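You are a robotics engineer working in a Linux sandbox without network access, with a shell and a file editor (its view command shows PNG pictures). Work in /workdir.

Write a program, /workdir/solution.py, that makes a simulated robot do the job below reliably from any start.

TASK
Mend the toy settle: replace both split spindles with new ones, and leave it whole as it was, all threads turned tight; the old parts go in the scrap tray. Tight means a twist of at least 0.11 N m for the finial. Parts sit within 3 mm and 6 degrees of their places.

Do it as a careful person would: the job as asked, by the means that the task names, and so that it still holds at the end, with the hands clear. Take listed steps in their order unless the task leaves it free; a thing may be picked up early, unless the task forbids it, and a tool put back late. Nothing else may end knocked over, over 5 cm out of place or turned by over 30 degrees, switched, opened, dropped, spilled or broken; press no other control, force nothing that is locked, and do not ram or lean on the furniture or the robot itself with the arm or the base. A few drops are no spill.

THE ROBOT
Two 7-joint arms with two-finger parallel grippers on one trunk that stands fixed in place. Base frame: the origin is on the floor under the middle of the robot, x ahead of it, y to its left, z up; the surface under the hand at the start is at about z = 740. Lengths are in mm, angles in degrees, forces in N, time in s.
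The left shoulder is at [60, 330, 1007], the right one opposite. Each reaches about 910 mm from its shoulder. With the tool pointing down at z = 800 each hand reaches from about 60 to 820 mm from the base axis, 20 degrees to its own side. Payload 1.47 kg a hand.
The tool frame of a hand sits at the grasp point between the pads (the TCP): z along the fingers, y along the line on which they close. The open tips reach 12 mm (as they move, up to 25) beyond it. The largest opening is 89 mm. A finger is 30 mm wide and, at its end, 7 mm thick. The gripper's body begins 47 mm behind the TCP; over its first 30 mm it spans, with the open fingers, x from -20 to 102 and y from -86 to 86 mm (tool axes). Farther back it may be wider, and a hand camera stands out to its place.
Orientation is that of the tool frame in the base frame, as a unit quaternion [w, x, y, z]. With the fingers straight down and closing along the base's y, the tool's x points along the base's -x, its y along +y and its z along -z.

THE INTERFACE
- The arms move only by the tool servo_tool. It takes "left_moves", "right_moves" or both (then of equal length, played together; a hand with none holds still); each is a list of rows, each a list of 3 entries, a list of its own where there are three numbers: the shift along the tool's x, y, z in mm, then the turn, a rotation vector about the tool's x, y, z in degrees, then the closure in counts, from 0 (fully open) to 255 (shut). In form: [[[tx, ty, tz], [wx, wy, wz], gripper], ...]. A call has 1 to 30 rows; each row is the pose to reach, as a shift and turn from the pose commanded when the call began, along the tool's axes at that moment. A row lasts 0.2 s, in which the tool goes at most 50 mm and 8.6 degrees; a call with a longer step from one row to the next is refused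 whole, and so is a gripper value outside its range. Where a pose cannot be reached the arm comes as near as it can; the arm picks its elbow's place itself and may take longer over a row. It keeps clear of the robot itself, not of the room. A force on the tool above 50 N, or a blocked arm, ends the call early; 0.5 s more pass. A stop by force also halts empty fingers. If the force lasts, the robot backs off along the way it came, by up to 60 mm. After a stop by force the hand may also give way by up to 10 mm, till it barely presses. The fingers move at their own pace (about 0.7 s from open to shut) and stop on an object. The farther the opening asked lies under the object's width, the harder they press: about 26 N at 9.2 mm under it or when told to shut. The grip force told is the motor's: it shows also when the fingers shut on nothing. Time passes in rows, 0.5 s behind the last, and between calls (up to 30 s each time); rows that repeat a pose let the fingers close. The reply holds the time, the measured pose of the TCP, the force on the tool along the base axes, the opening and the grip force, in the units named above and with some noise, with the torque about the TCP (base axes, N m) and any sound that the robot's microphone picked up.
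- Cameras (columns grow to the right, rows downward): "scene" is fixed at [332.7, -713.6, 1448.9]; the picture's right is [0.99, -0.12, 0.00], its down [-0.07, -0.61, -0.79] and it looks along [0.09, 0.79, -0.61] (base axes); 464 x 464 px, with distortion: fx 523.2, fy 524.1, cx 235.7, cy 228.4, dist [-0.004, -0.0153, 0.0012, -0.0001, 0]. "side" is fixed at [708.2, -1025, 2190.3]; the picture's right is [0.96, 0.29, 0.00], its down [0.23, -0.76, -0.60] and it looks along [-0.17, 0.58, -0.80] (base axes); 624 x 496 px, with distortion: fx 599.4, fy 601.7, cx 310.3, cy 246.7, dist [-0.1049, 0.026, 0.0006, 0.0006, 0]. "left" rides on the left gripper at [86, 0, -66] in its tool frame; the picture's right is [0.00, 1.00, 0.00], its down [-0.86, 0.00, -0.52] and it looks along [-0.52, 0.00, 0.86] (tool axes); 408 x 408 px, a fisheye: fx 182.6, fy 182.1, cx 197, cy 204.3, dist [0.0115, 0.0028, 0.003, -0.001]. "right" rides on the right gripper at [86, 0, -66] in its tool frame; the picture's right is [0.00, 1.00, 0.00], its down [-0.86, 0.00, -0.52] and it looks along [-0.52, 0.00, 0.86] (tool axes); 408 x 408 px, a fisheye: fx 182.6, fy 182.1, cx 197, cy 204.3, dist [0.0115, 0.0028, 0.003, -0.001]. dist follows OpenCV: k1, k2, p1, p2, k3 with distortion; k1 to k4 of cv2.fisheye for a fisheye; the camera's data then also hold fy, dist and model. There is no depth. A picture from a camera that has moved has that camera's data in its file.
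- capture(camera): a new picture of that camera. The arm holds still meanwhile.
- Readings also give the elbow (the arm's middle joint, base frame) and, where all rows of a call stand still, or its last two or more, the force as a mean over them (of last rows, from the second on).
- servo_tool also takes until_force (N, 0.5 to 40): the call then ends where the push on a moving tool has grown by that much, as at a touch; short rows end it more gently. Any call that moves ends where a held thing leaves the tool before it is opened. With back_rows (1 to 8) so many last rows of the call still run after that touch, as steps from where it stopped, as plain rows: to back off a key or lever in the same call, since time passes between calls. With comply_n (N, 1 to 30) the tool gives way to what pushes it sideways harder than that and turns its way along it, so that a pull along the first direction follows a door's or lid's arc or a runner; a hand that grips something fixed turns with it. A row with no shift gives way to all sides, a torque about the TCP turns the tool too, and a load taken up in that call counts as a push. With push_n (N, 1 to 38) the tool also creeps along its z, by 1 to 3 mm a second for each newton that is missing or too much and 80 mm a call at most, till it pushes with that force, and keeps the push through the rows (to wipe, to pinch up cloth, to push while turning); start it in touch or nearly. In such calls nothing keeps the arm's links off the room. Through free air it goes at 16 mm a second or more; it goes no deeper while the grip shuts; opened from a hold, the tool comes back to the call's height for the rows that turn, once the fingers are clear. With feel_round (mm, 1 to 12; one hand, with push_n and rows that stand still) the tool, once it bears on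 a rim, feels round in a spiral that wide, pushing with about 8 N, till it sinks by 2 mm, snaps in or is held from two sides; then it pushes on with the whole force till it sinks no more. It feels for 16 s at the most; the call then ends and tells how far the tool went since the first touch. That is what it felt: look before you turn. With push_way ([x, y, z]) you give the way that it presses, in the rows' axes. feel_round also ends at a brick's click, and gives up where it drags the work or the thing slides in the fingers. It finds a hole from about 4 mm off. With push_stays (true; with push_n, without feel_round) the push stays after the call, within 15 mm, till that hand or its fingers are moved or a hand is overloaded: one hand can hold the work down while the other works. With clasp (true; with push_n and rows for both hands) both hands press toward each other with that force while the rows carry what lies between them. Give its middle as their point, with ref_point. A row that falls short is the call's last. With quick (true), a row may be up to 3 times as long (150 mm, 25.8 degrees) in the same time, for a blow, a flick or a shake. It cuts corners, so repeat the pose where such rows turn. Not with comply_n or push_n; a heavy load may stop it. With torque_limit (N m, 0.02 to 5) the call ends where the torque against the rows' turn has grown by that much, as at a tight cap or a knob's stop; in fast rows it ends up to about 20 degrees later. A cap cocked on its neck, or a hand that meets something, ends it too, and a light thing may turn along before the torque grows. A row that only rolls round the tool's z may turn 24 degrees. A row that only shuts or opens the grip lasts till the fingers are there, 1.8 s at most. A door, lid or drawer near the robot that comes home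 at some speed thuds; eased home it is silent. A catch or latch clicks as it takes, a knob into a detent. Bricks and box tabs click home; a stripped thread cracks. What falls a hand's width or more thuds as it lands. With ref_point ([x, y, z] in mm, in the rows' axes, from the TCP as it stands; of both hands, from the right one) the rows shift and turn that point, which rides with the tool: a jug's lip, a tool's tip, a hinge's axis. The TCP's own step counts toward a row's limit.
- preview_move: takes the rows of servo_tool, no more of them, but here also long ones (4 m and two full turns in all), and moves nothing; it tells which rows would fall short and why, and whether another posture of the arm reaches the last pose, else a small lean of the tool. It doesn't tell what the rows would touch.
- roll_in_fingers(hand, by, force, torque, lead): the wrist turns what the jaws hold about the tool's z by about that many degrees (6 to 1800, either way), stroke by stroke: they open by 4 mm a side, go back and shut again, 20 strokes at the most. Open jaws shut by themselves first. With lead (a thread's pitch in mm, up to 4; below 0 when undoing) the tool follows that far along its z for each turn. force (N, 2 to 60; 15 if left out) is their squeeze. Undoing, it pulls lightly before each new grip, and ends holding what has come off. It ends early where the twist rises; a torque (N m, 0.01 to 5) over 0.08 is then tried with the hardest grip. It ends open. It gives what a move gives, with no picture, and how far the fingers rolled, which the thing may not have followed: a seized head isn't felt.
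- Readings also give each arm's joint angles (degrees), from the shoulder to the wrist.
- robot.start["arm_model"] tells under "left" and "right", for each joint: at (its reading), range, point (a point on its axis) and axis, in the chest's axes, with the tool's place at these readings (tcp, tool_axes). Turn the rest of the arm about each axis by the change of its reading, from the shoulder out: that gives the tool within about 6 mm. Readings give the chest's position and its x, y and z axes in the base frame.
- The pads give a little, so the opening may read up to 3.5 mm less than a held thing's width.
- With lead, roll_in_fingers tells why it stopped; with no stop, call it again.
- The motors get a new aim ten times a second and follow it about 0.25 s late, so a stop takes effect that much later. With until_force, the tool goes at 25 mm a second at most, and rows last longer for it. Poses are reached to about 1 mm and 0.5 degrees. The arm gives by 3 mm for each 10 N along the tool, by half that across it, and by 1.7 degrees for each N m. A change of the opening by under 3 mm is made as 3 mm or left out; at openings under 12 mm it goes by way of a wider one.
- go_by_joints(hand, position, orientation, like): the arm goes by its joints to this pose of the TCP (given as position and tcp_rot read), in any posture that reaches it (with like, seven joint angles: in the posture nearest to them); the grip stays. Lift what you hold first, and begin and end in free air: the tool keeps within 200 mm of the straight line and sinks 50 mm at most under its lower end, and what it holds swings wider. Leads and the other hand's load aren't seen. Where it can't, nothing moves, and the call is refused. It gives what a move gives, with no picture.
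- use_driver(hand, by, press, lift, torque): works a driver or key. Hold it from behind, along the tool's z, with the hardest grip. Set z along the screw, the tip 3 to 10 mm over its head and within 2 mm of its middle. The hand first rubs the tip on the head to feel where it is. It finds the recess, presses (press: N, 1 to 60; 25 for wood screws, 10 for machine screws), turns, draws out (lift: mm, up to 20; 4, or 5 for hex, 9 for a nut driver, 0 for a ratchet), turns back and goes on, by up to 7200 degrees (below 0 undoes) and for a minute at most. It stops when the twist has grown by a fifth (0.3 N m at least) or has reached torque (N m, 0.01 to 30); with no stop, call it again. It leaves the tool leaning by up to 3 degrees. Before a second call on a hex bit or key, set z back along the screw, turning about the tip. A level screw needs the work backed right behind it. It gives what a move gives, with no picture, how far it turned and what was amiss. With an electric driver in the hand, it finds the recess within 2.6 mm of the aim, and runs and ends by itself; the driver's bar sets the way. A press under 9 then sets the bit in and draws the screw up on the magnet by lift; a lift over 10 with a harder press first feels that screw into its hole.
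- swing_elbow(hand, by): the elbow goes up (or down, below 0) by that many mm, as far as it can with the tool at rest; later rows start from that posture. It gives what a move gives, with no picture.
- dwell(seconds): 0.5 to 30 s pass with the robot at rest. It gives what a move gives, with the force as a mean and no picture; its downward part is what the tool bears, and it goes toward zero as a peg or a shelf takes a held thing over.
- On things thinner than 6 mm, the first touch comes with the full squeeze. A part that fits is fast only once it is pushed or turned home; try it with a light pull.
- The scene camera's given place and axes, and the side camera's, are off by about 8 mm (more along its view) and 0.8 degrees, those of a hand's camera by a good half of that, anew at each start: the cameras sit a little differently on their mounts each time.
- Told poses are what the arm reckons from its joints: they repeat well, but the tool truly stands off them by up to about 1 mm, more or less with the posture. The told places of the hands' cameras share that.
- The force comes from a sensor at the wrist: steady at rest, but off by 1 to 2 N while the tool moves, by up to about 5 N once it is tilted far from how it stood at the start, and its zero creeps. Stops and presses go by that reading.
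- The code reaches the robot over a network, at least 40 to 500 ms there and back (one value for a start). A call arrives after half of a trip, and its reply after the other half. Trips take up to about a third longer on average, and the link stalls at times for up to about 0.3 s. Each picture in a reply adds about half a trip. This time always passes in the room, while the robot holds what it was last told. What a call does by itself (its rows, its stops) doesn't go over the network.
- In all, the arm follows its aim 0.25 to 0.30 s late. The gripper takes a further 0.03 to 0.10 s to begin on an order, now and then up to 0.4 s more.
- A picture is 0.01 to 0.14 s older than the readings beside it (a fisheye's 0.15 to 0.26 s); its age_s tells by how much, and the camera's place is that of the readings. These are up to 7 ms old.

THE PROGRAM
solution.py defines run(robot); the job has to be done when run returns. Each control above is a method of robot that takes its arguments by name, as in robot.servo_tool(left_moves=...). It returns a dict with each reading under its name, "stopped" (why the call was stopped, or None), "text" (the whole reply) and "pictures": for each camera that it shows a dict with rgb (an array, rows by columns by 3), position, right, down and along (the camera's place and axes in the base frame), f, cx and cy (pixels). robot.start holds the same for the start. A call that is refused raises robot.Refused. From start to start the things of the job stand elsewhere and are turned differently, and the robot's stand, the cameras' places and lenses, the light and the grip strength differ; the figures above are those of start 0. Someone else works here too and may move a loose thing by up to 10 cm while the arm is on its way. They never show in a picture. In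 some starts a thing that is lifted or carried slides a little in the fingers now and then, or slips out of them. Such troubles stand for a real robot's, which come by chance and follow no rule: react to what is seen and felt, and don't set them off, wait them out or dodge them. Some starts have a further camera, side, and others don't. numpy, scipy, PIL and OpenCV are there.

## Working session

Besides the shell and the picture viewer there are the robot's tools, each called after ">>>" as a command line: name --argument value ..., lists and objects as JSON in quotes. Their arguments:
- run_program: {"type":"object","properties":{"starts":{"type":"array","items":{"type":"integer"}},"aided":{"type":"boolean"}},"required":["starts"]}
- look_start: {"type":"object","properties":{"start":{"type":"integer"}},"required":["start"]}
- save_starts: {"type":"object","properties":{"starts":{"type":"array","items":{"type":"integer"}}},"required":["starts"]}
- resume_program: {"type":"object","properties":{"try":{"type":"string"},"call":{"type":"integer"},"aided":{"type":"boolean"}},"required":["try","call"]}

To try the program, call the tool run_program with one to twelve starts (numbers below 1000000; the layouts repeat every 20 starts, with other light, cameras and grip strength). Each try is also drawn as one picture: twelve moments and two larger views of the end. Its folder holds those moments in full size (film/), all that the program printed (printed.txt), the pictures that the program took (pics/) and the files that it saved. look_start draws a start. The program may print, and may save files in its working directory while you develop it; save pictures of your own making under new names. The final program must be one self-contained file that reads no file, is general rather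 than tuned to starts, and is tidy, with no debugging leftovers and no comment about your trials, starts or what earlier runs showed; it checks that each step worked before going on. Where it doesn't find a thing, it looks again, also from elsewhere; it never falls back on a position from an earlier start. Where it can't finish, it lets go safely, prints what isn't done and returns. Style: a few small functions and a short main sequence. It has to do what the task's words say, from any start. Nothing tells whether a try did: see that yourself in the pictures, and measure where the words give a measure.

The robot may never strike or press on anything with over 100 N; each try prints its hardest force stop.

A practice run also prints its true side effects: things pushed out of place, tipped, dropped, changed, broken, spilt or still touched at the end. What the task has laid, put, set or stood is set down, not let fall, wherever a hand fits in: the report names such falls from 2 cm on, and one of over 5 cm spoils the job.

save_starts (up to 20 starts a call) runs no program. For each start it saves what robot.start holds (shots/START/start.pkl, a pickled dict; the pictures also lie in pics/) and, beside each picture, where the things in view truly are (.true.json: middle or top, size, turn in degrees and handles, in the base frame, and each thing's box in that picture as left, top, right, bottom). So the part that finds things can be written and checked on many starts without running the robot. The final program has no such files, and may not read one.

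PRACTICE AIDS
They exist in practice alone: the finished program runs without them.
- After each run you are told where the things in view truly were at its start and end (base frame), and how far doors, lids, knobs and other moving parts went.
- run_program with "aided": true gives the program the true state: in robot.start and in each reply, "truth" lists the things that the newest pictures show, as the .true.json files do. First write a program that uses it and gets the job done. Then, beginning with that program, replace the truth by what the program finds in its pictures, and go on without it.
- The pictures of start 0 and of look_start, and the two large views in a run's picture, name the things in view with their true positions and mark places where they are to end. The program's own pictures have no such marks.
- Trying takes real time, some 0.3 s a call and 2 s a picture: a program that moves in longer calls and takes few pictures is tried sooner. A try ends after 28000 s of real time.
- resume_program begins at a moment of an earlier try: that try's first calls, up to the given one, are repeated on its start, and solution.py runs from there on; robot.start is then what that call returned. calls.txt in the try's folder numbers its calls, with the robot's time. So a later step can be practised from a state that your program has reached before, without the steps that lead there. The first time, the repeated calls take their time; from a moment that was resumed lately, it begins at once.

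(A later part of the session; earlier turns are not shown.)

View /workdir/v/b.png

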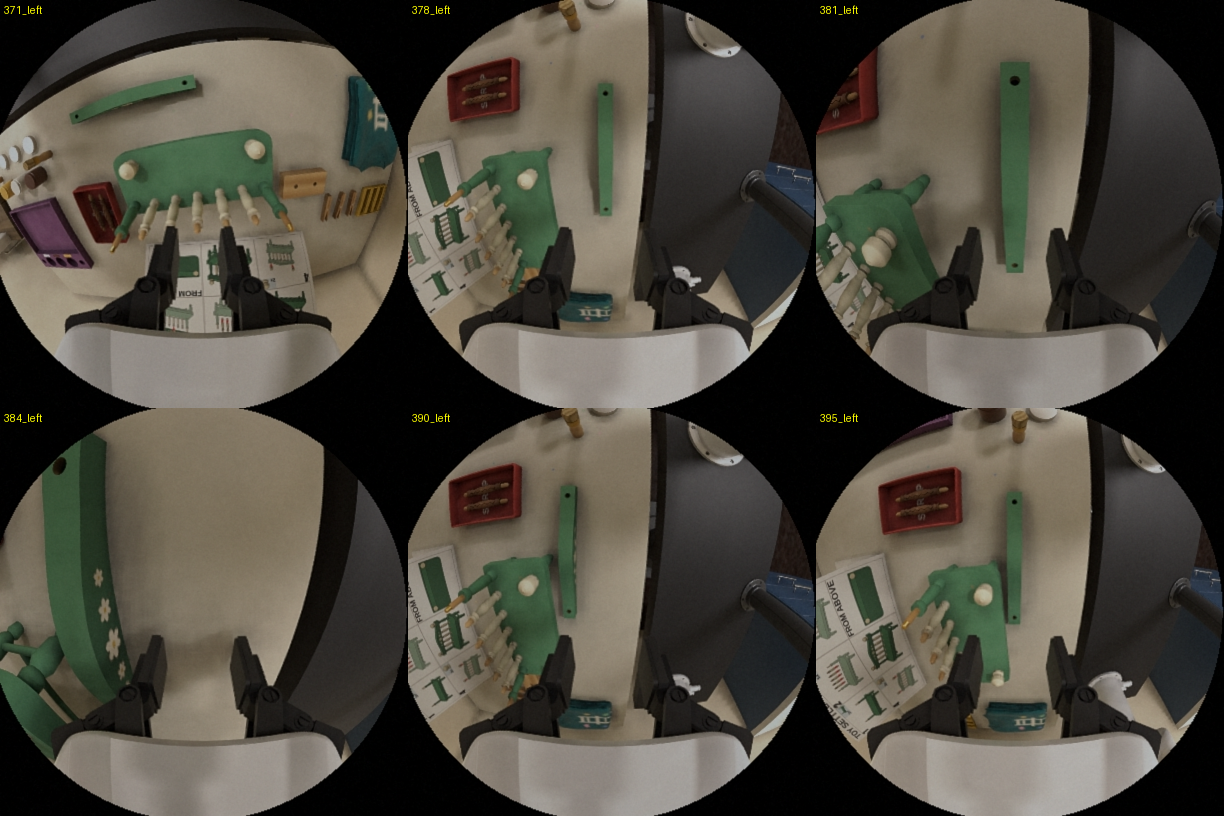

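```bash
cd /workdir && diff runs/030_start109/solution.py solution.py | grep -c '^[<>]'; diff runs/030_start109/solution.py solution.py | head -220
```

```text
196
0a1,5
> """Mends the toy settle: finials and rail off, split spindles to the tray, new ones in, rail and finials back on.
> 
> Things are found by laying their silhouettes on the hand cameras' pictures; holes and studs are then felt for.
> Lengths are in mm, angles in degrees, forces in N and twists in N m. A pose is (place, axes) in the base frame.
> """
11c16
< NO = (0, 0, 0)
---
> NO = (0, 0, 0)  # no shift, or no turn
13c18
< CARRY = 1055.0
---
> CARRY = 1055.0  # a height at which the hands pass over everything
23a29,30
> # ---------------------------------------------------------------- poses
> 
54d60
<     """Poses are (place, axes)."""
78a85,90
> # ---------------------------------------------------------------- the arms
> 
> def closure_for(width):
>     return int(np.clip(round((88.9 - width) / 0.3486), 0, SHUT))
> 
> 
157c169
<         return self.servo([((0, 0, 0), (0, 0, angle * i / count)) for i in range(1, count + 1)])
---
>         return self.servo([(NO, (0, 0, angle * i / count)) for i in range(1, count + 1)])
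265c277
<         self.servo([((0, 0, 0), (0, 0, 0), closure_for(width))])
---
>         self.servo([(NO, NO, closure_for(width))])
268c280
<         self.servo([((0, 0, 0), (0, 0, 0), SHUT)] * 2)
---
>         self.servo([(NO, NO, SHUT)] * 2)
272,275d283
< def closure_for(width):
<     return int(np.clip(round((88.9 - width) / 0.3486), 0, SHUT))
< 
< 
308c316
<             corner = foot[i] + (foot[i - 1] - foot[i]) / 2 + np.arange(2, self.rim[i, 2] - self.bottom - 1, 2)[:, None] * UP
---
>             corner = (foot[i] + foot[i - 1]) / 2 + np.outer(np.arange(2, self.rim[i, 2] - self.bottom - 1, 2), UP)
388c396,397
< KNOB = [Lathe("bare", [(0, 0), (0.01, 11.2), (3, 11.2), (6, 7.5), (9, 7.5), (13, 12.5), (24, 12.5), (31.99, 3), (32, 0)])]
---
> KNOB = [Lathe("bare", [(0, 0), (0.01, 11.2), (3, 11.2), (6, 7.5), (9, 7.5), (13, 12.5), (24, 12.5),
>                        (31.99, 3), (32, 0)])]
603,604c612,613
<         found = []
<         for score, (place, axes) in candidates(views, self.patches, level + self.height, around, span, np.arange(-90, 90, 6), 8):
---
>         found, yaws = [], np.arange(-90, 90, 6)
>         for score, (place, axes) in candidates(views, self.patches, level + self.height, around, span, yaws, 8):
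661a671,672
> TIPS = 8 ** 3
> 
664c675
<     """Points that fill the gripper and the wrist, in the tool's frame; the first 512 are the fingertips."""
---
>     """Points in the tool's frame, TIPS each for the fingertips, the fingers, and parts of the body and the wrist."""
673,674c684,685
< FLAT = (30, 30, 0, 0, 0, 10)
< WIDE = (14, 10, 7, 5, 3, 2, 2)
---
> FLAT = (30, 30, 0, 0, 0, 10)  # the slack of a thing that stands on the table
> WIDE = (14, 10, 7, 5, 3, 2, 2)  # how far edges are sought, in pixels, after a rough guess
698c709,710
<         pose, share = max((fit(self.shape, guess, [view], slack) for guess in [self.pose] + guesses), key=lambda r: r[1])
---
>         fits = [fit(self.shape, guess, [view], slack) for guess in [self.pose] + guesses]
>         pose, share = max(fits, key=lambda result: result[1])
755c767,768
<     points = np.array([[settle.at(BACK - 3, y + aside, z) for z in range(104, 112) for aside in (-2, 0, 2)] for y in HOLES])
---
>     patch = list(itertools.product((-2, 0, 2), range(104, 112)))
>     points = np.array([[settle.at(BACK - 3, y + aside, z) for aside, z in patch] for y in HOLES])
763c776,779
< STROKE, PITCH, THREAD, TIGHT, HOLD = 282.0, 1.0, 1900.0, 0.15, 29.0
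---
> STROKE = 282.0  # one turn of the wrist
> PITCH, THREAD = 1.0, 1900.0  # the finial's thread: its lead, and the least turn that runs it down
> TIGHT = 0.15  # the twist to reach, with a margin over the 0.11 that is asked
> HOLD = 29.0  # the TCP's height over the foot of a finial in the fingers
852,855c868,871
< RAIL_WAY = (-145, -100, 22), (-140, -50, 50), (0, 0, 215), (BACK, 0, 215)
< FREE_SPOT = (-150, 92)
< FINIAL_SPOTS = {-POST: (-33, -92), POST: (-33, 92)}
< TOO_FAR_BACK = -27
---
> RAIL_WAY = (-145, -100, 22), (-140, -50, 50), (0, 0, 215), (BACK, 0, 215)  # from the table to over the studs
> FREE_SPOT = (-150, 92)  # where a part is laid to take it anew
> FINIAL_SPOTS = {-POST: (-33, -92), POST: (-33, 92)}  # where the finials wait on the seat
> TOO_FAR_BACK = -27  # beyond this the rail is in the way of a hand that comes straight down to the seat
900a917
>         self.attempt(self.stand_by, self.left)
916c933
<                 print(why)
---
>                 print(f"Setback: {why}.")
956c973,974
<         return spindles(hover(self.left, self.settle, (-15, 10, 280), self.yaw_from(self.left, -15, 10, 30)), self.settle)
---
>         view = hover(self.left, self.settle, (-15, 10, 280), self.yaw_from(self.left, -15, 10, 30))
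>         return spindles(view, self.settle)
1024c1042,1043
<         pose, share = fit(KNOB, (self.settle.at(*spot, SEAT_TOP), np.eye(3)), [self.left.look()], (8, 8, 0, 0, 0, 0), WIDE)
---
>         guess = self.settle.at(*spot, SEAT_TOP), np.eye(3)
>         pose, share = fit(KNOB, guess, [self.left.look()], (8, 8, 0, 0, 0, 0), WIDE)
1168c1187
<             view = hover(hand, tray, spot, 180, 10)
---
>             view = hover(hand, tray, spot, 180)
1199,1200c1218,1220
<         hand.go(settle.at(120, y, 205))
<         hand.ease(settle.at(BACK, y, 197))
---
>         axes = hand.aim[1]
>         hand.go(settle.at(120, y, 205), within=20)
>         hand.ease(settle.at(BACK, y, 197), axes)
1284,1286c1304,1306
<         blocks = [(settle, (0, 0, 78), (55, 125, 10)), (settle, NO, (44, 120, 68)), (settle, (BACK, 0, 0), (8, 116, STUD_TOP)),
<                   (self.tray, NO, (80, 50, 30)), (self.rail, NO, (12, 125, 40)),
<                   (self.block, NO, (28, 55, 26)), (self.block, NO, (8, 33, 120))]
---
>         blocks = [(settle, (0, 0, 78), (55, 125, 10)), (settle, NO, (44, 120, 68)),
>                   (settle, (BACK, 0, 0), (8, 116, STUD_TOP)), (self.tray, NO, (80, 50, 30)),
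>                   (self.rail, NO, (12, 125, 40)), (self.block, NO, (28, 55, 26)), (self.block, NO, (8, 33, 120))]
1288,1289c1308,1315
<         gaps = [np.max(np.abs(thing.local(points) - middle) - size, axis=1).min() for thing, middle, size in blocks if thing]
<         return min(*gaps, points[512:, 2].min() - TABLE)
---
>         gaps = [np.max(np.abs(thing.local(points) - middle) - half, axis=1).min()
>                 for thing, middle, half in blocks if thing]
>         return min(*gaps, points[TIPS:, 2].min() - TABLE)
> 
>     def outreach(self, points):
>         """How far a hand's body reaches out low behind or beside the settle, where other things may stand."""
>         x, y, z = self.settle.local(points[2 * TIPS:]).T
>         return max(np.max(x - z) - 150, np.max(-y - z) - 230, 0)
1301c1327
<                 cost = awkward + 10 / gap + max(np.max(self.settle.local(room) @ (1, 0, -1)) - 150, 0) / 15
---
>                 cost = awkward + 10 / gap + self.outreach(room) / 15
1356c1382,1383
<     steps = [("finding the split spindles", job.survey), ("taking the settle apart", job.take_apart),
---
>     steps = [("finding the split spindles", job.survey),
>              ("taking the settle apart", job.take_apart),
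1358c1385,1386
<              ("fitting the new spindles", job.fit_spindles), ("putting the rail and the finials back", job.put_together),
---
>              ("fitting the new spindles", job.fit_spindles),
>              ("putting the rail and the finials back", job.put_together),
1367,1458d1394
< 
< import time as _time, pickle as _pickle
< class Guard:
<     """development wrapper: watchdog, log, saved pictures"""
<     def __init__(s,robot,calls=500,secs=1200):
<         s._r=robot; s._n=0; s._t0=_time.time(); s._calls=calls; s._secs=secs; s.Refused=robot.Refused; s.k=0; s.tag=''; s.extra=None; s.cur='left'
<         s.start=dict(robot.start)
<         if 'left_position' not in s.start: s.start.update(robot.dwell(seconds=0.5))
<         if 'arm_model' not in s.start: s.start['arm_model']={'left':{'point':[[60,330,0]]},'right':{'point':[[60,-330,0]]}}
<         s.last=s.start; s.log=open('log.txt','w')
<     def __getattr__(s,name):
<         f=getattr(s._r,name)
<         def call(**k):
<             s._n+=1
<             if s._n>s._calls or _time.time()-s._t0>s._secs: raise SystemExit('watchdog')
<             rep=f(**k)
<             if name=='capture':
<                 _pickle.dump({'pic':rep['pictures'][k['camera']],'cam':k['camera'],'truth':rep.get('truth'),'extra':getattr(s,'extra',None),'read':{a:b for a,b in s.last.items() if a!='pictures'}},open(f'snap_{s.k:03d}_{s.tag}.pkl','wb'))
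<                 s.log.write(f'{s._n} capture {k["camera"]} snap_{s.k:03d}_{s.tag}\n'); s.k+=1; s.truth=rep.get('truth')
<             elif 'left_position' in rep:
<                 s.last=rep
<                 for h in ('left','right'):
<                     if h+'_moves' in k or k.get('hand')==h or name=='dwell' and h==s.cur:
<                         s.cur=h
<                         extra=' | '.join(l for l in rep['text'].split('\n') if not any(l.startswith(x) for x in('left_','right_','chest','t:','left joints allow','right joints allow')))
<                         opts={a:b for a,b in k.items() if not a.endswith('_moves') and a!='hand'}
<                         s.log.write(f"{s._n} {name[:5]} {opts or ''} t={rep['t']} rt={_time.time()-s._t0:.0f} {h[0]} {rep[h+'_position']} q{rep[h+'_tcp_rot']} F{rep[h+'_ft_force']} T{rep[h+'_ft_torque']} w{rep[h+'_gripper_width']}/{rep[h+'_finger_force']} el{rep[h+'_elbow']} J{rep[h+'_joint angles']} {extra}\n")
<             if rep.get('truth'):
<                 s.truth=rep['truth']
<                 line='; '.join('%s %s %s %s'%(t['name'][:6],[int(c) for c in t['centre']],int(t['yaw']),t['tilt']) for t in rep['truth'] if 'centre' in t and t['name'] in ALL+('spindle block','scrap tray'))
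<                 items=set(line.split('; ')); new=items-getattr(s,'_seen',set()); s._seen=items
<                 if new: s.log.write('      T '+'; '.join(sorted(new))+'\n')
<             s.log.flush()
<             return rep
<         return call
< def snap(robot,cam,tag):
<     _time.sleep(0.3); robot.tag=tag; return robot.capture(camera=cam)
< def tr(rep,name): return [t for t in rep['truth'] if t['name']==name]
< def ptruth(rep,*names):
<     print('   ','; '.join('%s %s %s %s'%(t['name'][:8],t['centre'],t['yaw'],t['tilt']) for t in rep['truth'] if t['name'] in names))
< ALL=('finial','toy settle seat','crest rail','split spindle','cream spindle')
< def settle_true(rep):
<     P=np.array([t['centre'][:2] for t in rep['truth'] if 'spindle' in t['name'] and abs(t['centre'][2]-867)<2])
<     s=tr(rep,'toy settle seat')[0]; yaw=s['yaw']+90
<     B=turn([0,0,yaw]); c=np.array(s['centre'][:2]+[0])+B@[36,0,0]
<     k=np.round((P-c[:2])@B[:2,1]/36)*36
<     c[:2]=np.mean(np.vstack([P-k[:,None]*B[:2,1],c[:2]]),0)
<     return c,yaw,B
< def show(h,tag=''):
<     print(tag,'t',h.reply['t'],h.read('position'),'F',h.read('ft_force'),'T',h.read('ft_torque'),'w',h.read('gripper_width'),h.read('finger_force'),'el',h.read('elbow'),'J',h.read('joint angles'),(h.reply['stopped'] or '')[:60])
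< def hands(robot):
<     L,R=Hand(robot,'left'),Hand(robot,'right')
<     for h in (L,R): h.closure=255 if h.read('finger_force')>5 else closure_for(h.read('gripper_width'))
<     return L,R
< 
< import sys as _sys, traceback as _tb
< _run, _fit = run, fit
< _G = [None]
< def _caller(skip=2):
<     names=[f.name for f in _tb.extract_stack()[:-skip] if not f.name.startswith(('<','_')) and f.name not in('run','look','call','fit')]
```

>>> run_program --starts '[100,103,107,109,110]'

```text
start 100: the program ran to its end; ended at 922 s after 489 calls; force stops 0; side effects: none; picture: runs/034_start100/film.png
truly, at the start (base frame, mm): toy settle seat middle [410.0, 40.0, 841.0], turned -90.0 degrees; cream spindle middle [446.0, 112.0, 867.0], turned -90.0 degrees; cream spindle middle [490.0, 295.0, 805.0], turned -90.0 degrees; cream spindle middle [446.0, 40.0, 867.0], turned -90.0 degrees; cream spindle middle [446.0, 4.0, 867.0], turned -90.0 degrees; cream spindle middle [490.0, 245.0, 805.0], turned -90.0 degrees; crest rail middle [446.0, 40.0, 928.0], turned -90.0 degrees; finial middle [446.0, 148.0, 950.0], turned -90.0 degrees; finial middle [446.0, -68.0, 950.0], turned -90.0 degrees; split spindle middle [446.0, 76.0, 867.0], turned -90.0 degrees; split spindle middle [446.0, -32.0, 867.0], turned -90.0 degrees; scrap top [517.0, -221.0, 745.0], turned -75.0 degrees; stubby wax brush middle [315.0, -300.0, 783.0], turned -90.0 degrees; brown wax pot middle [355.0, -360.0, 766.0], turned -90.0 degrees; scrap tray middle [517.0, -221.0, 755.0], turned -75.0 degrees; wax pot lid middle [270.0, -360.0, 746.0], turned -90.0 degrees
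truly, at the end (base frame, mm): toy settle seat middle [411.0, 37.0, 841.0], turned -91.0 degrees; cream spindle middle [449.0, 108.0, 867.0], turned -91.0 degrees; cream spindle middle [446.0, -36.0, 867.0], turned -92.0 degrees; cream spindle middle [447.0, 36.0, 867.0], turned -93.0 degrees; cream spindle middle [446.0, 0.0, 867.0], turned -91.0 degrees; cream spindle middle [448.0, 72.0, 867.0], turned -91.0 degrees; crest rail middle [447.0, 36.0, 928.0], turned -91.0 degrees; finial middle [449.0, 144.0, 950.0], turned 13.0 degrees; finial middle [445.0, -72.0, 950.0], turned 24.0 degrees; split spindle middle [510.0, -208.0, 753.0], turned -75.0 degrees; split spindle middle [517.0, -237.0, 753.0], turned -75.0 degrees; scrap top [517.0, -221.0, 745.0], turned -75.0 degrees; stubby wax brush middle [315.0, -300.0, 783.0], turned -90.0 degrees; brown wax pot middle [355.0, -360.0, 766.0], turned -90.0 degrees; spindle block middle [490.0, 270.0, 753.0], turned -90.0 degrees; white wax pot middle [355.0, -440.0, 766.0], turned -90.0 degrees
The settle is mended.

start 103: the program ran to its end; ended at 856 s after 488 calls; force stops 0; side effects: none; picture: runs/034_start103/film.png
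truly, at the start (base frame, mm): toy settle seat middle [410.0, 40.0, 841.0], turned -90.0 degrees; cream spindle middle [446.0, 112.0, 867.0], turned -90.0 degrees; cream spindle middle [523.0, 281.0, 805.0], turned -84.0 degrees; cream spindle middle [446.0, 40.0, 867.0], turned -90.0 degrees; cream spindle middle [446.0, 4.0, 867.0], turned -90.0 degrees; cream spindle middle [528.0, 232.0, 805.0], turned -84.0 degrees; crest rail middle [446.0, 40.0, 928.0], turned -90.0 degrees; finial middle [446.0, 148.0, 950.0], turned -90.0 degrees; finial middle [446.0, -68.0, 950.0], turned -90.0 degrees; split spindle middle [446.0, 76.0, 867.0], turned -90.0 degrees; split spindle middle [446.0, -32.0, 867.0], turned -90.0 degrees; scrap top [575.0, -246.0, 745.0], turned -70.0 degrees; stubby wax brush middle [315.0, -300.0, 783.0], turned -90.0 degrees; brown wax pot middle [355.0, -360.0, 766.0], turned -90.0 degrees; scrap tray middle [575.0, -246.0, 755.0], turned -70.0 degrees; wax pot lid middle [270.0, -360.0, 746.0], turned -90.0 degrees
truly, at the end (base frame, mm): toy settle seat middle [411.0, 41.0, 841.0], turned -90.0 degrees; cream spindle middle [446.0, 112.0, 867.0], turned -90.0 degrees; cream spindle middle [446.0, -31.0, 867.0], turned -90.0 degrees; cream spindle middle [446.0, 41.0, 867.0], turned -90.0 degrees; cream spindle middle [446.0, 5.0, 867.0], turned -90.0 degrees; cream spindle middle [447.0, 76.0, 867.0], turned -90.0 degrees; crest rail middle [446.0, 40.0, 928.0], turned -90.0 degrees; finial middle [447.0, 148.0, 950.0], turned 24.0 degrees; finial middle [446.0, -68.0, 950.0], turned 20.0 degrees; split spindle middle [565.0, -229.0, 753.0], turned -71.0 degrees; split spindle middle [579.0, -266.0, 753.0], turned -70.0 degrees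; scrap top [575.0, -246.0, 745.0], turned -70.0 degrees; stubby wax brush middle [315.0, -300.0, 783.0], turned -90.0 degrees; brown wax pot middle [355.0, -360.0, 766.0], turned -90.0 degrees; white wax pot middle [355.0, -440.0, 766.0], turned -90.0 degrees; spindle block middle [525.0, 256.0, 753.0], turned -84.0 degrees
The settle is mended.

start 107: the program ran to its end; ended at 988 s after 532 calls; force stops 0; side effects: none; picture: runs/034_start107/film.png
truly, at the start (base frame, mm): toy settle seat middle [460.0, 40.0, 841.0], turned -90.0 degrees; cream spindle middle [496.0, 112.0, 867.0], turned -90.0 degrees; cream spindle middle [540.0, 295.0, 805.0], turned -90.0 degrees; cream spindle middle [496.0, 40.0, 867.0], turned -90.0 degrees; cream spindle middle [496.0, 4.0, 867.0], turned -90.0 degrees; cream spindle middle [540.0, 245.0, 805.0], turned -90.0 degrees; crest rail middle [496.0, 40.0, 928.0], turned -90.0 degrees; finial middle [496.0, 148.0, 950.0], turned -90.0 degrees; finial middle [496.0, -68.0, 950.0], turned -90.0 degrees; split spindle middle [496.0, 76.0, 867.0], turned -90.0 degrees; split spindle middle [496.0, -32.0, 867.0], turned -90.0 degrees; scrap top [558.0, -253.0, 745.0], turned -97.0 degrees; stubby wax brush middle [365.0, -300.0, 783.0], turned -90.0 degrees
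truly, at the end (base frame, mm): toy settle seat middle [462.0, 40.0, 841.0], turned -91.0 degrees; cream spindle middle [499.0, 111.0, 867.0], turned -91.0 degrees; cream spindle middle [496.0, -33.0, 867.0], turned -91.0 degrees; cream spindle middle [498.0, 39.0, 867.0], turned -91.0 degrees; cream spindle middle [497.0, 3.0, 867.0], turned -91.0 degrees; cream spindle middle [499.0, 75.0, 867.0], turned -91.0 degrees; crest rail middle [498.0, 39.0, 928.0], turned -91.0 degrees; finial middle [500.0, 147.0, 950.0], turned 18.0 degrees; finial middle [496.0, -69.0, 950.0], turned 18.0 degrees; split spindle middle [557.0, -240.0, 753.0], turned -97.0 degrees; split spindle middle [553.0, -269.0, 753.0], turned -97.0 degrees; scrap top [559.0, -253.0, 745.0], turned -97.0 degrees; stubby wax brush middle [365.0, -300.0, 783.0], turned -90.0 degrees; brown wax pot middle [405.0, -360.0, 766.0], turned -90.0 degrees; spindle block middle [540.0, 270.0, 753.0], turned -90.0 degrees; white wax pot middle [405.0, -440.0, 766.0], turned -90.0 degrees
Setback: the split spindle slipped out of the right hand.
The settle is mended.

start 109: the program ran to its end; ended at 893 s after 486 calls; force stops 0; side effects: none; picture: runs/034_start109/film.png
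truly, at the start (base frame, mm): toy settle seat middle [410.0, 40.0, 841.0], turned -90.0 degrees; cream spindle middle [446.0, 112.0, 867.0], turned -90.0 degrees; cream spindle middle [490.0, 295.0, 805.0], turned -90.0 degrees; cream spindle middle [446.0, 40.0, 867.0], turned -90.0 degrees; cream spindle middle [446.0, 4.0, 867.0], turned -90.0 degrees; cream spindle middle [490.0, 245.0, 805.0], turned -90.0 degrees; crest rail middle [446.0, 40.0, 928.0], turned -90.0 degrees; finial middle [446.0, 148.0, 950.0], turned -90.0 degrees; finial middle [446.0, -68.0, 950.0], turned -90.0 degrees; split spindle middle [446.0, 76.0, 867.0], turned -90.0 degrees; split spindle middle [446.0, -32.0, 867.0], turned -90.0 degrees; scrap top [515.0, -221.0, 745.0], turned -94.0 degrees; spindle block middle [490.0, 270.0, 753.0], turned -90.0 degrees; stubby wax brush middle [315.0, -300.0, 783.0], turned -90.0 degrees
truly, at the end (base frame, mm): toy settle seat middle [412.0, 40.0, 841.0], turned -90.0 degrees; cream spindle middle [448.0, 112.0, 867.0], turned -90.0 degrees; cream spindle middle [448.0, -32.0, 867.0], turned -91.0 degrees; cream spindle middle [448.0, 40.0, 867.0], turned -90.0 degrees; cream spindle middle [448.0, 4.0, 867.0], turned -90.0 degrees; cream spindle middle [448.0, 76.0, 867.0], turned -90.0 degrees; crest rail middle [448.0, 40.0, 928.0], turned -90.0 degrees; finial middle [448.0, 148.0, 950.0], turned 23.0 degrees; finial middle [448.0, -68.0, 950.0], turned 15.0 degrees; split spindle middle [511.0, -199.0, 753.0], turned -94.0 degrees; split spindle middle [510.0, -239.0, 753.0], turned -95.0 degrees; scrap top [515.0, -221.0, 745.0], turned -94.0 degrees; stubby wax brush middle [315.0, -300.0, 783.0], turned -90.0 degrees;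 brown wax pot middle [355.0, -360.0, 766.0], turned -90.0 degrees; spindle block middle [490.0, 270.0, 753.0], turned -90.0 degrees; white wax pot middle [355.0, -440.0, 766.0], turned -90.0 degrees
The settle is mended.

start 110: the program ran to its end; ended at 891 s after 477 calls; force stops 0; side effects: none; picture: runs/034_start110/film.png
truly, at the start (base frame, mm): toy settle seat middle [410.0, 40.0, 841.0], turned -90.0 degrees; cream spindle middle [446.0, 112.0, 867.0], turned -90.0 degrees; cream spindle middle [490.0, 295.0, 805.0], turned -90.0 degrees; cream spindle middle [446.0, 40.0, 867.0], turned -90.0 degrees; cream spindle middle [446.0, 4.0, 867.0], turned -90.0 degrees; cream spindle middle [490.0, 245.0, 805.0], turned -90.0 degrees; crest rail middle [446.0, 40.0, 928.0], turned -90.0 degrees; finial middle [446.0, 148.0, 950.0], turned -90.0 degrees; finial middle [446.0, -68.0, 950.0], turned -90.0 degrees; split spindle middle [446.0, 76.0, 867.0], turned -90.0 degrees; split spindle middle [446.0, -32.0, 867.0], turned -90.0 degrees; scrap top [498.0, -206.0, 745.0], turned -94.0 degrees; stubby wax brush middle [315.0, -300.0, 783.0], turned -90.0 degrees; spindle block middle [490.0, 270.0, 753.0], turned -90.0 degrees; scrap tray middle [498.0, -206.0, 755.0], turned -94.0 degrees; brown wax pot middle [355.0, -360.0, 766.0], turned -90.0 degrees
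truly, at the end (base frame, mm): toy settle seat middle [410.0, 41.0, 841.0], turned -90.0 degrees; cream spindle middle [446.0, 113.0, 867.0], turned -90.0 degrees; cream spindle middle [446.0, -31.0, 867.0], turned -90.0 degrees; cream spindle middle [446.0, 41.0, 867.0], turned -90.0 degrees; cream spindle middle [446.0, 5.0, 867.0], turned -90.0 degrees; cream spindle middle [446.0, 77.0, 867.0], turned -90.0 degrees; crest rail middle [446.0, 41.0, 928.0], turned -90.0 degrees; finial middle [446.0, 149.0, 950.0], turned 15.0 degrees; finial middle [447.0, -67.0, 950.0], turned 23.0 degrees; split spindle middle [496.0, -189.0, 753.0], turned -93.0 degrees; split spindle middle [494.0, -222.0, 753.0], turned -93.0 degrees; scrap top [498.0, -206.0, 745.0], turned -94.0 degrees; stubby wax brush middle [315.0, -300.0, 783.0], turned -90.0 degrees; brown wax pot middle [355.0, -360.0, 766.0], turned -90.0 degrees; spindle block middle [490.0, 270.0, 753.0], turned -90.0 degrees; white wax pot middle [355.0, -440.0, 766.0], turned -90.0 degrees
The settle is mended.
```

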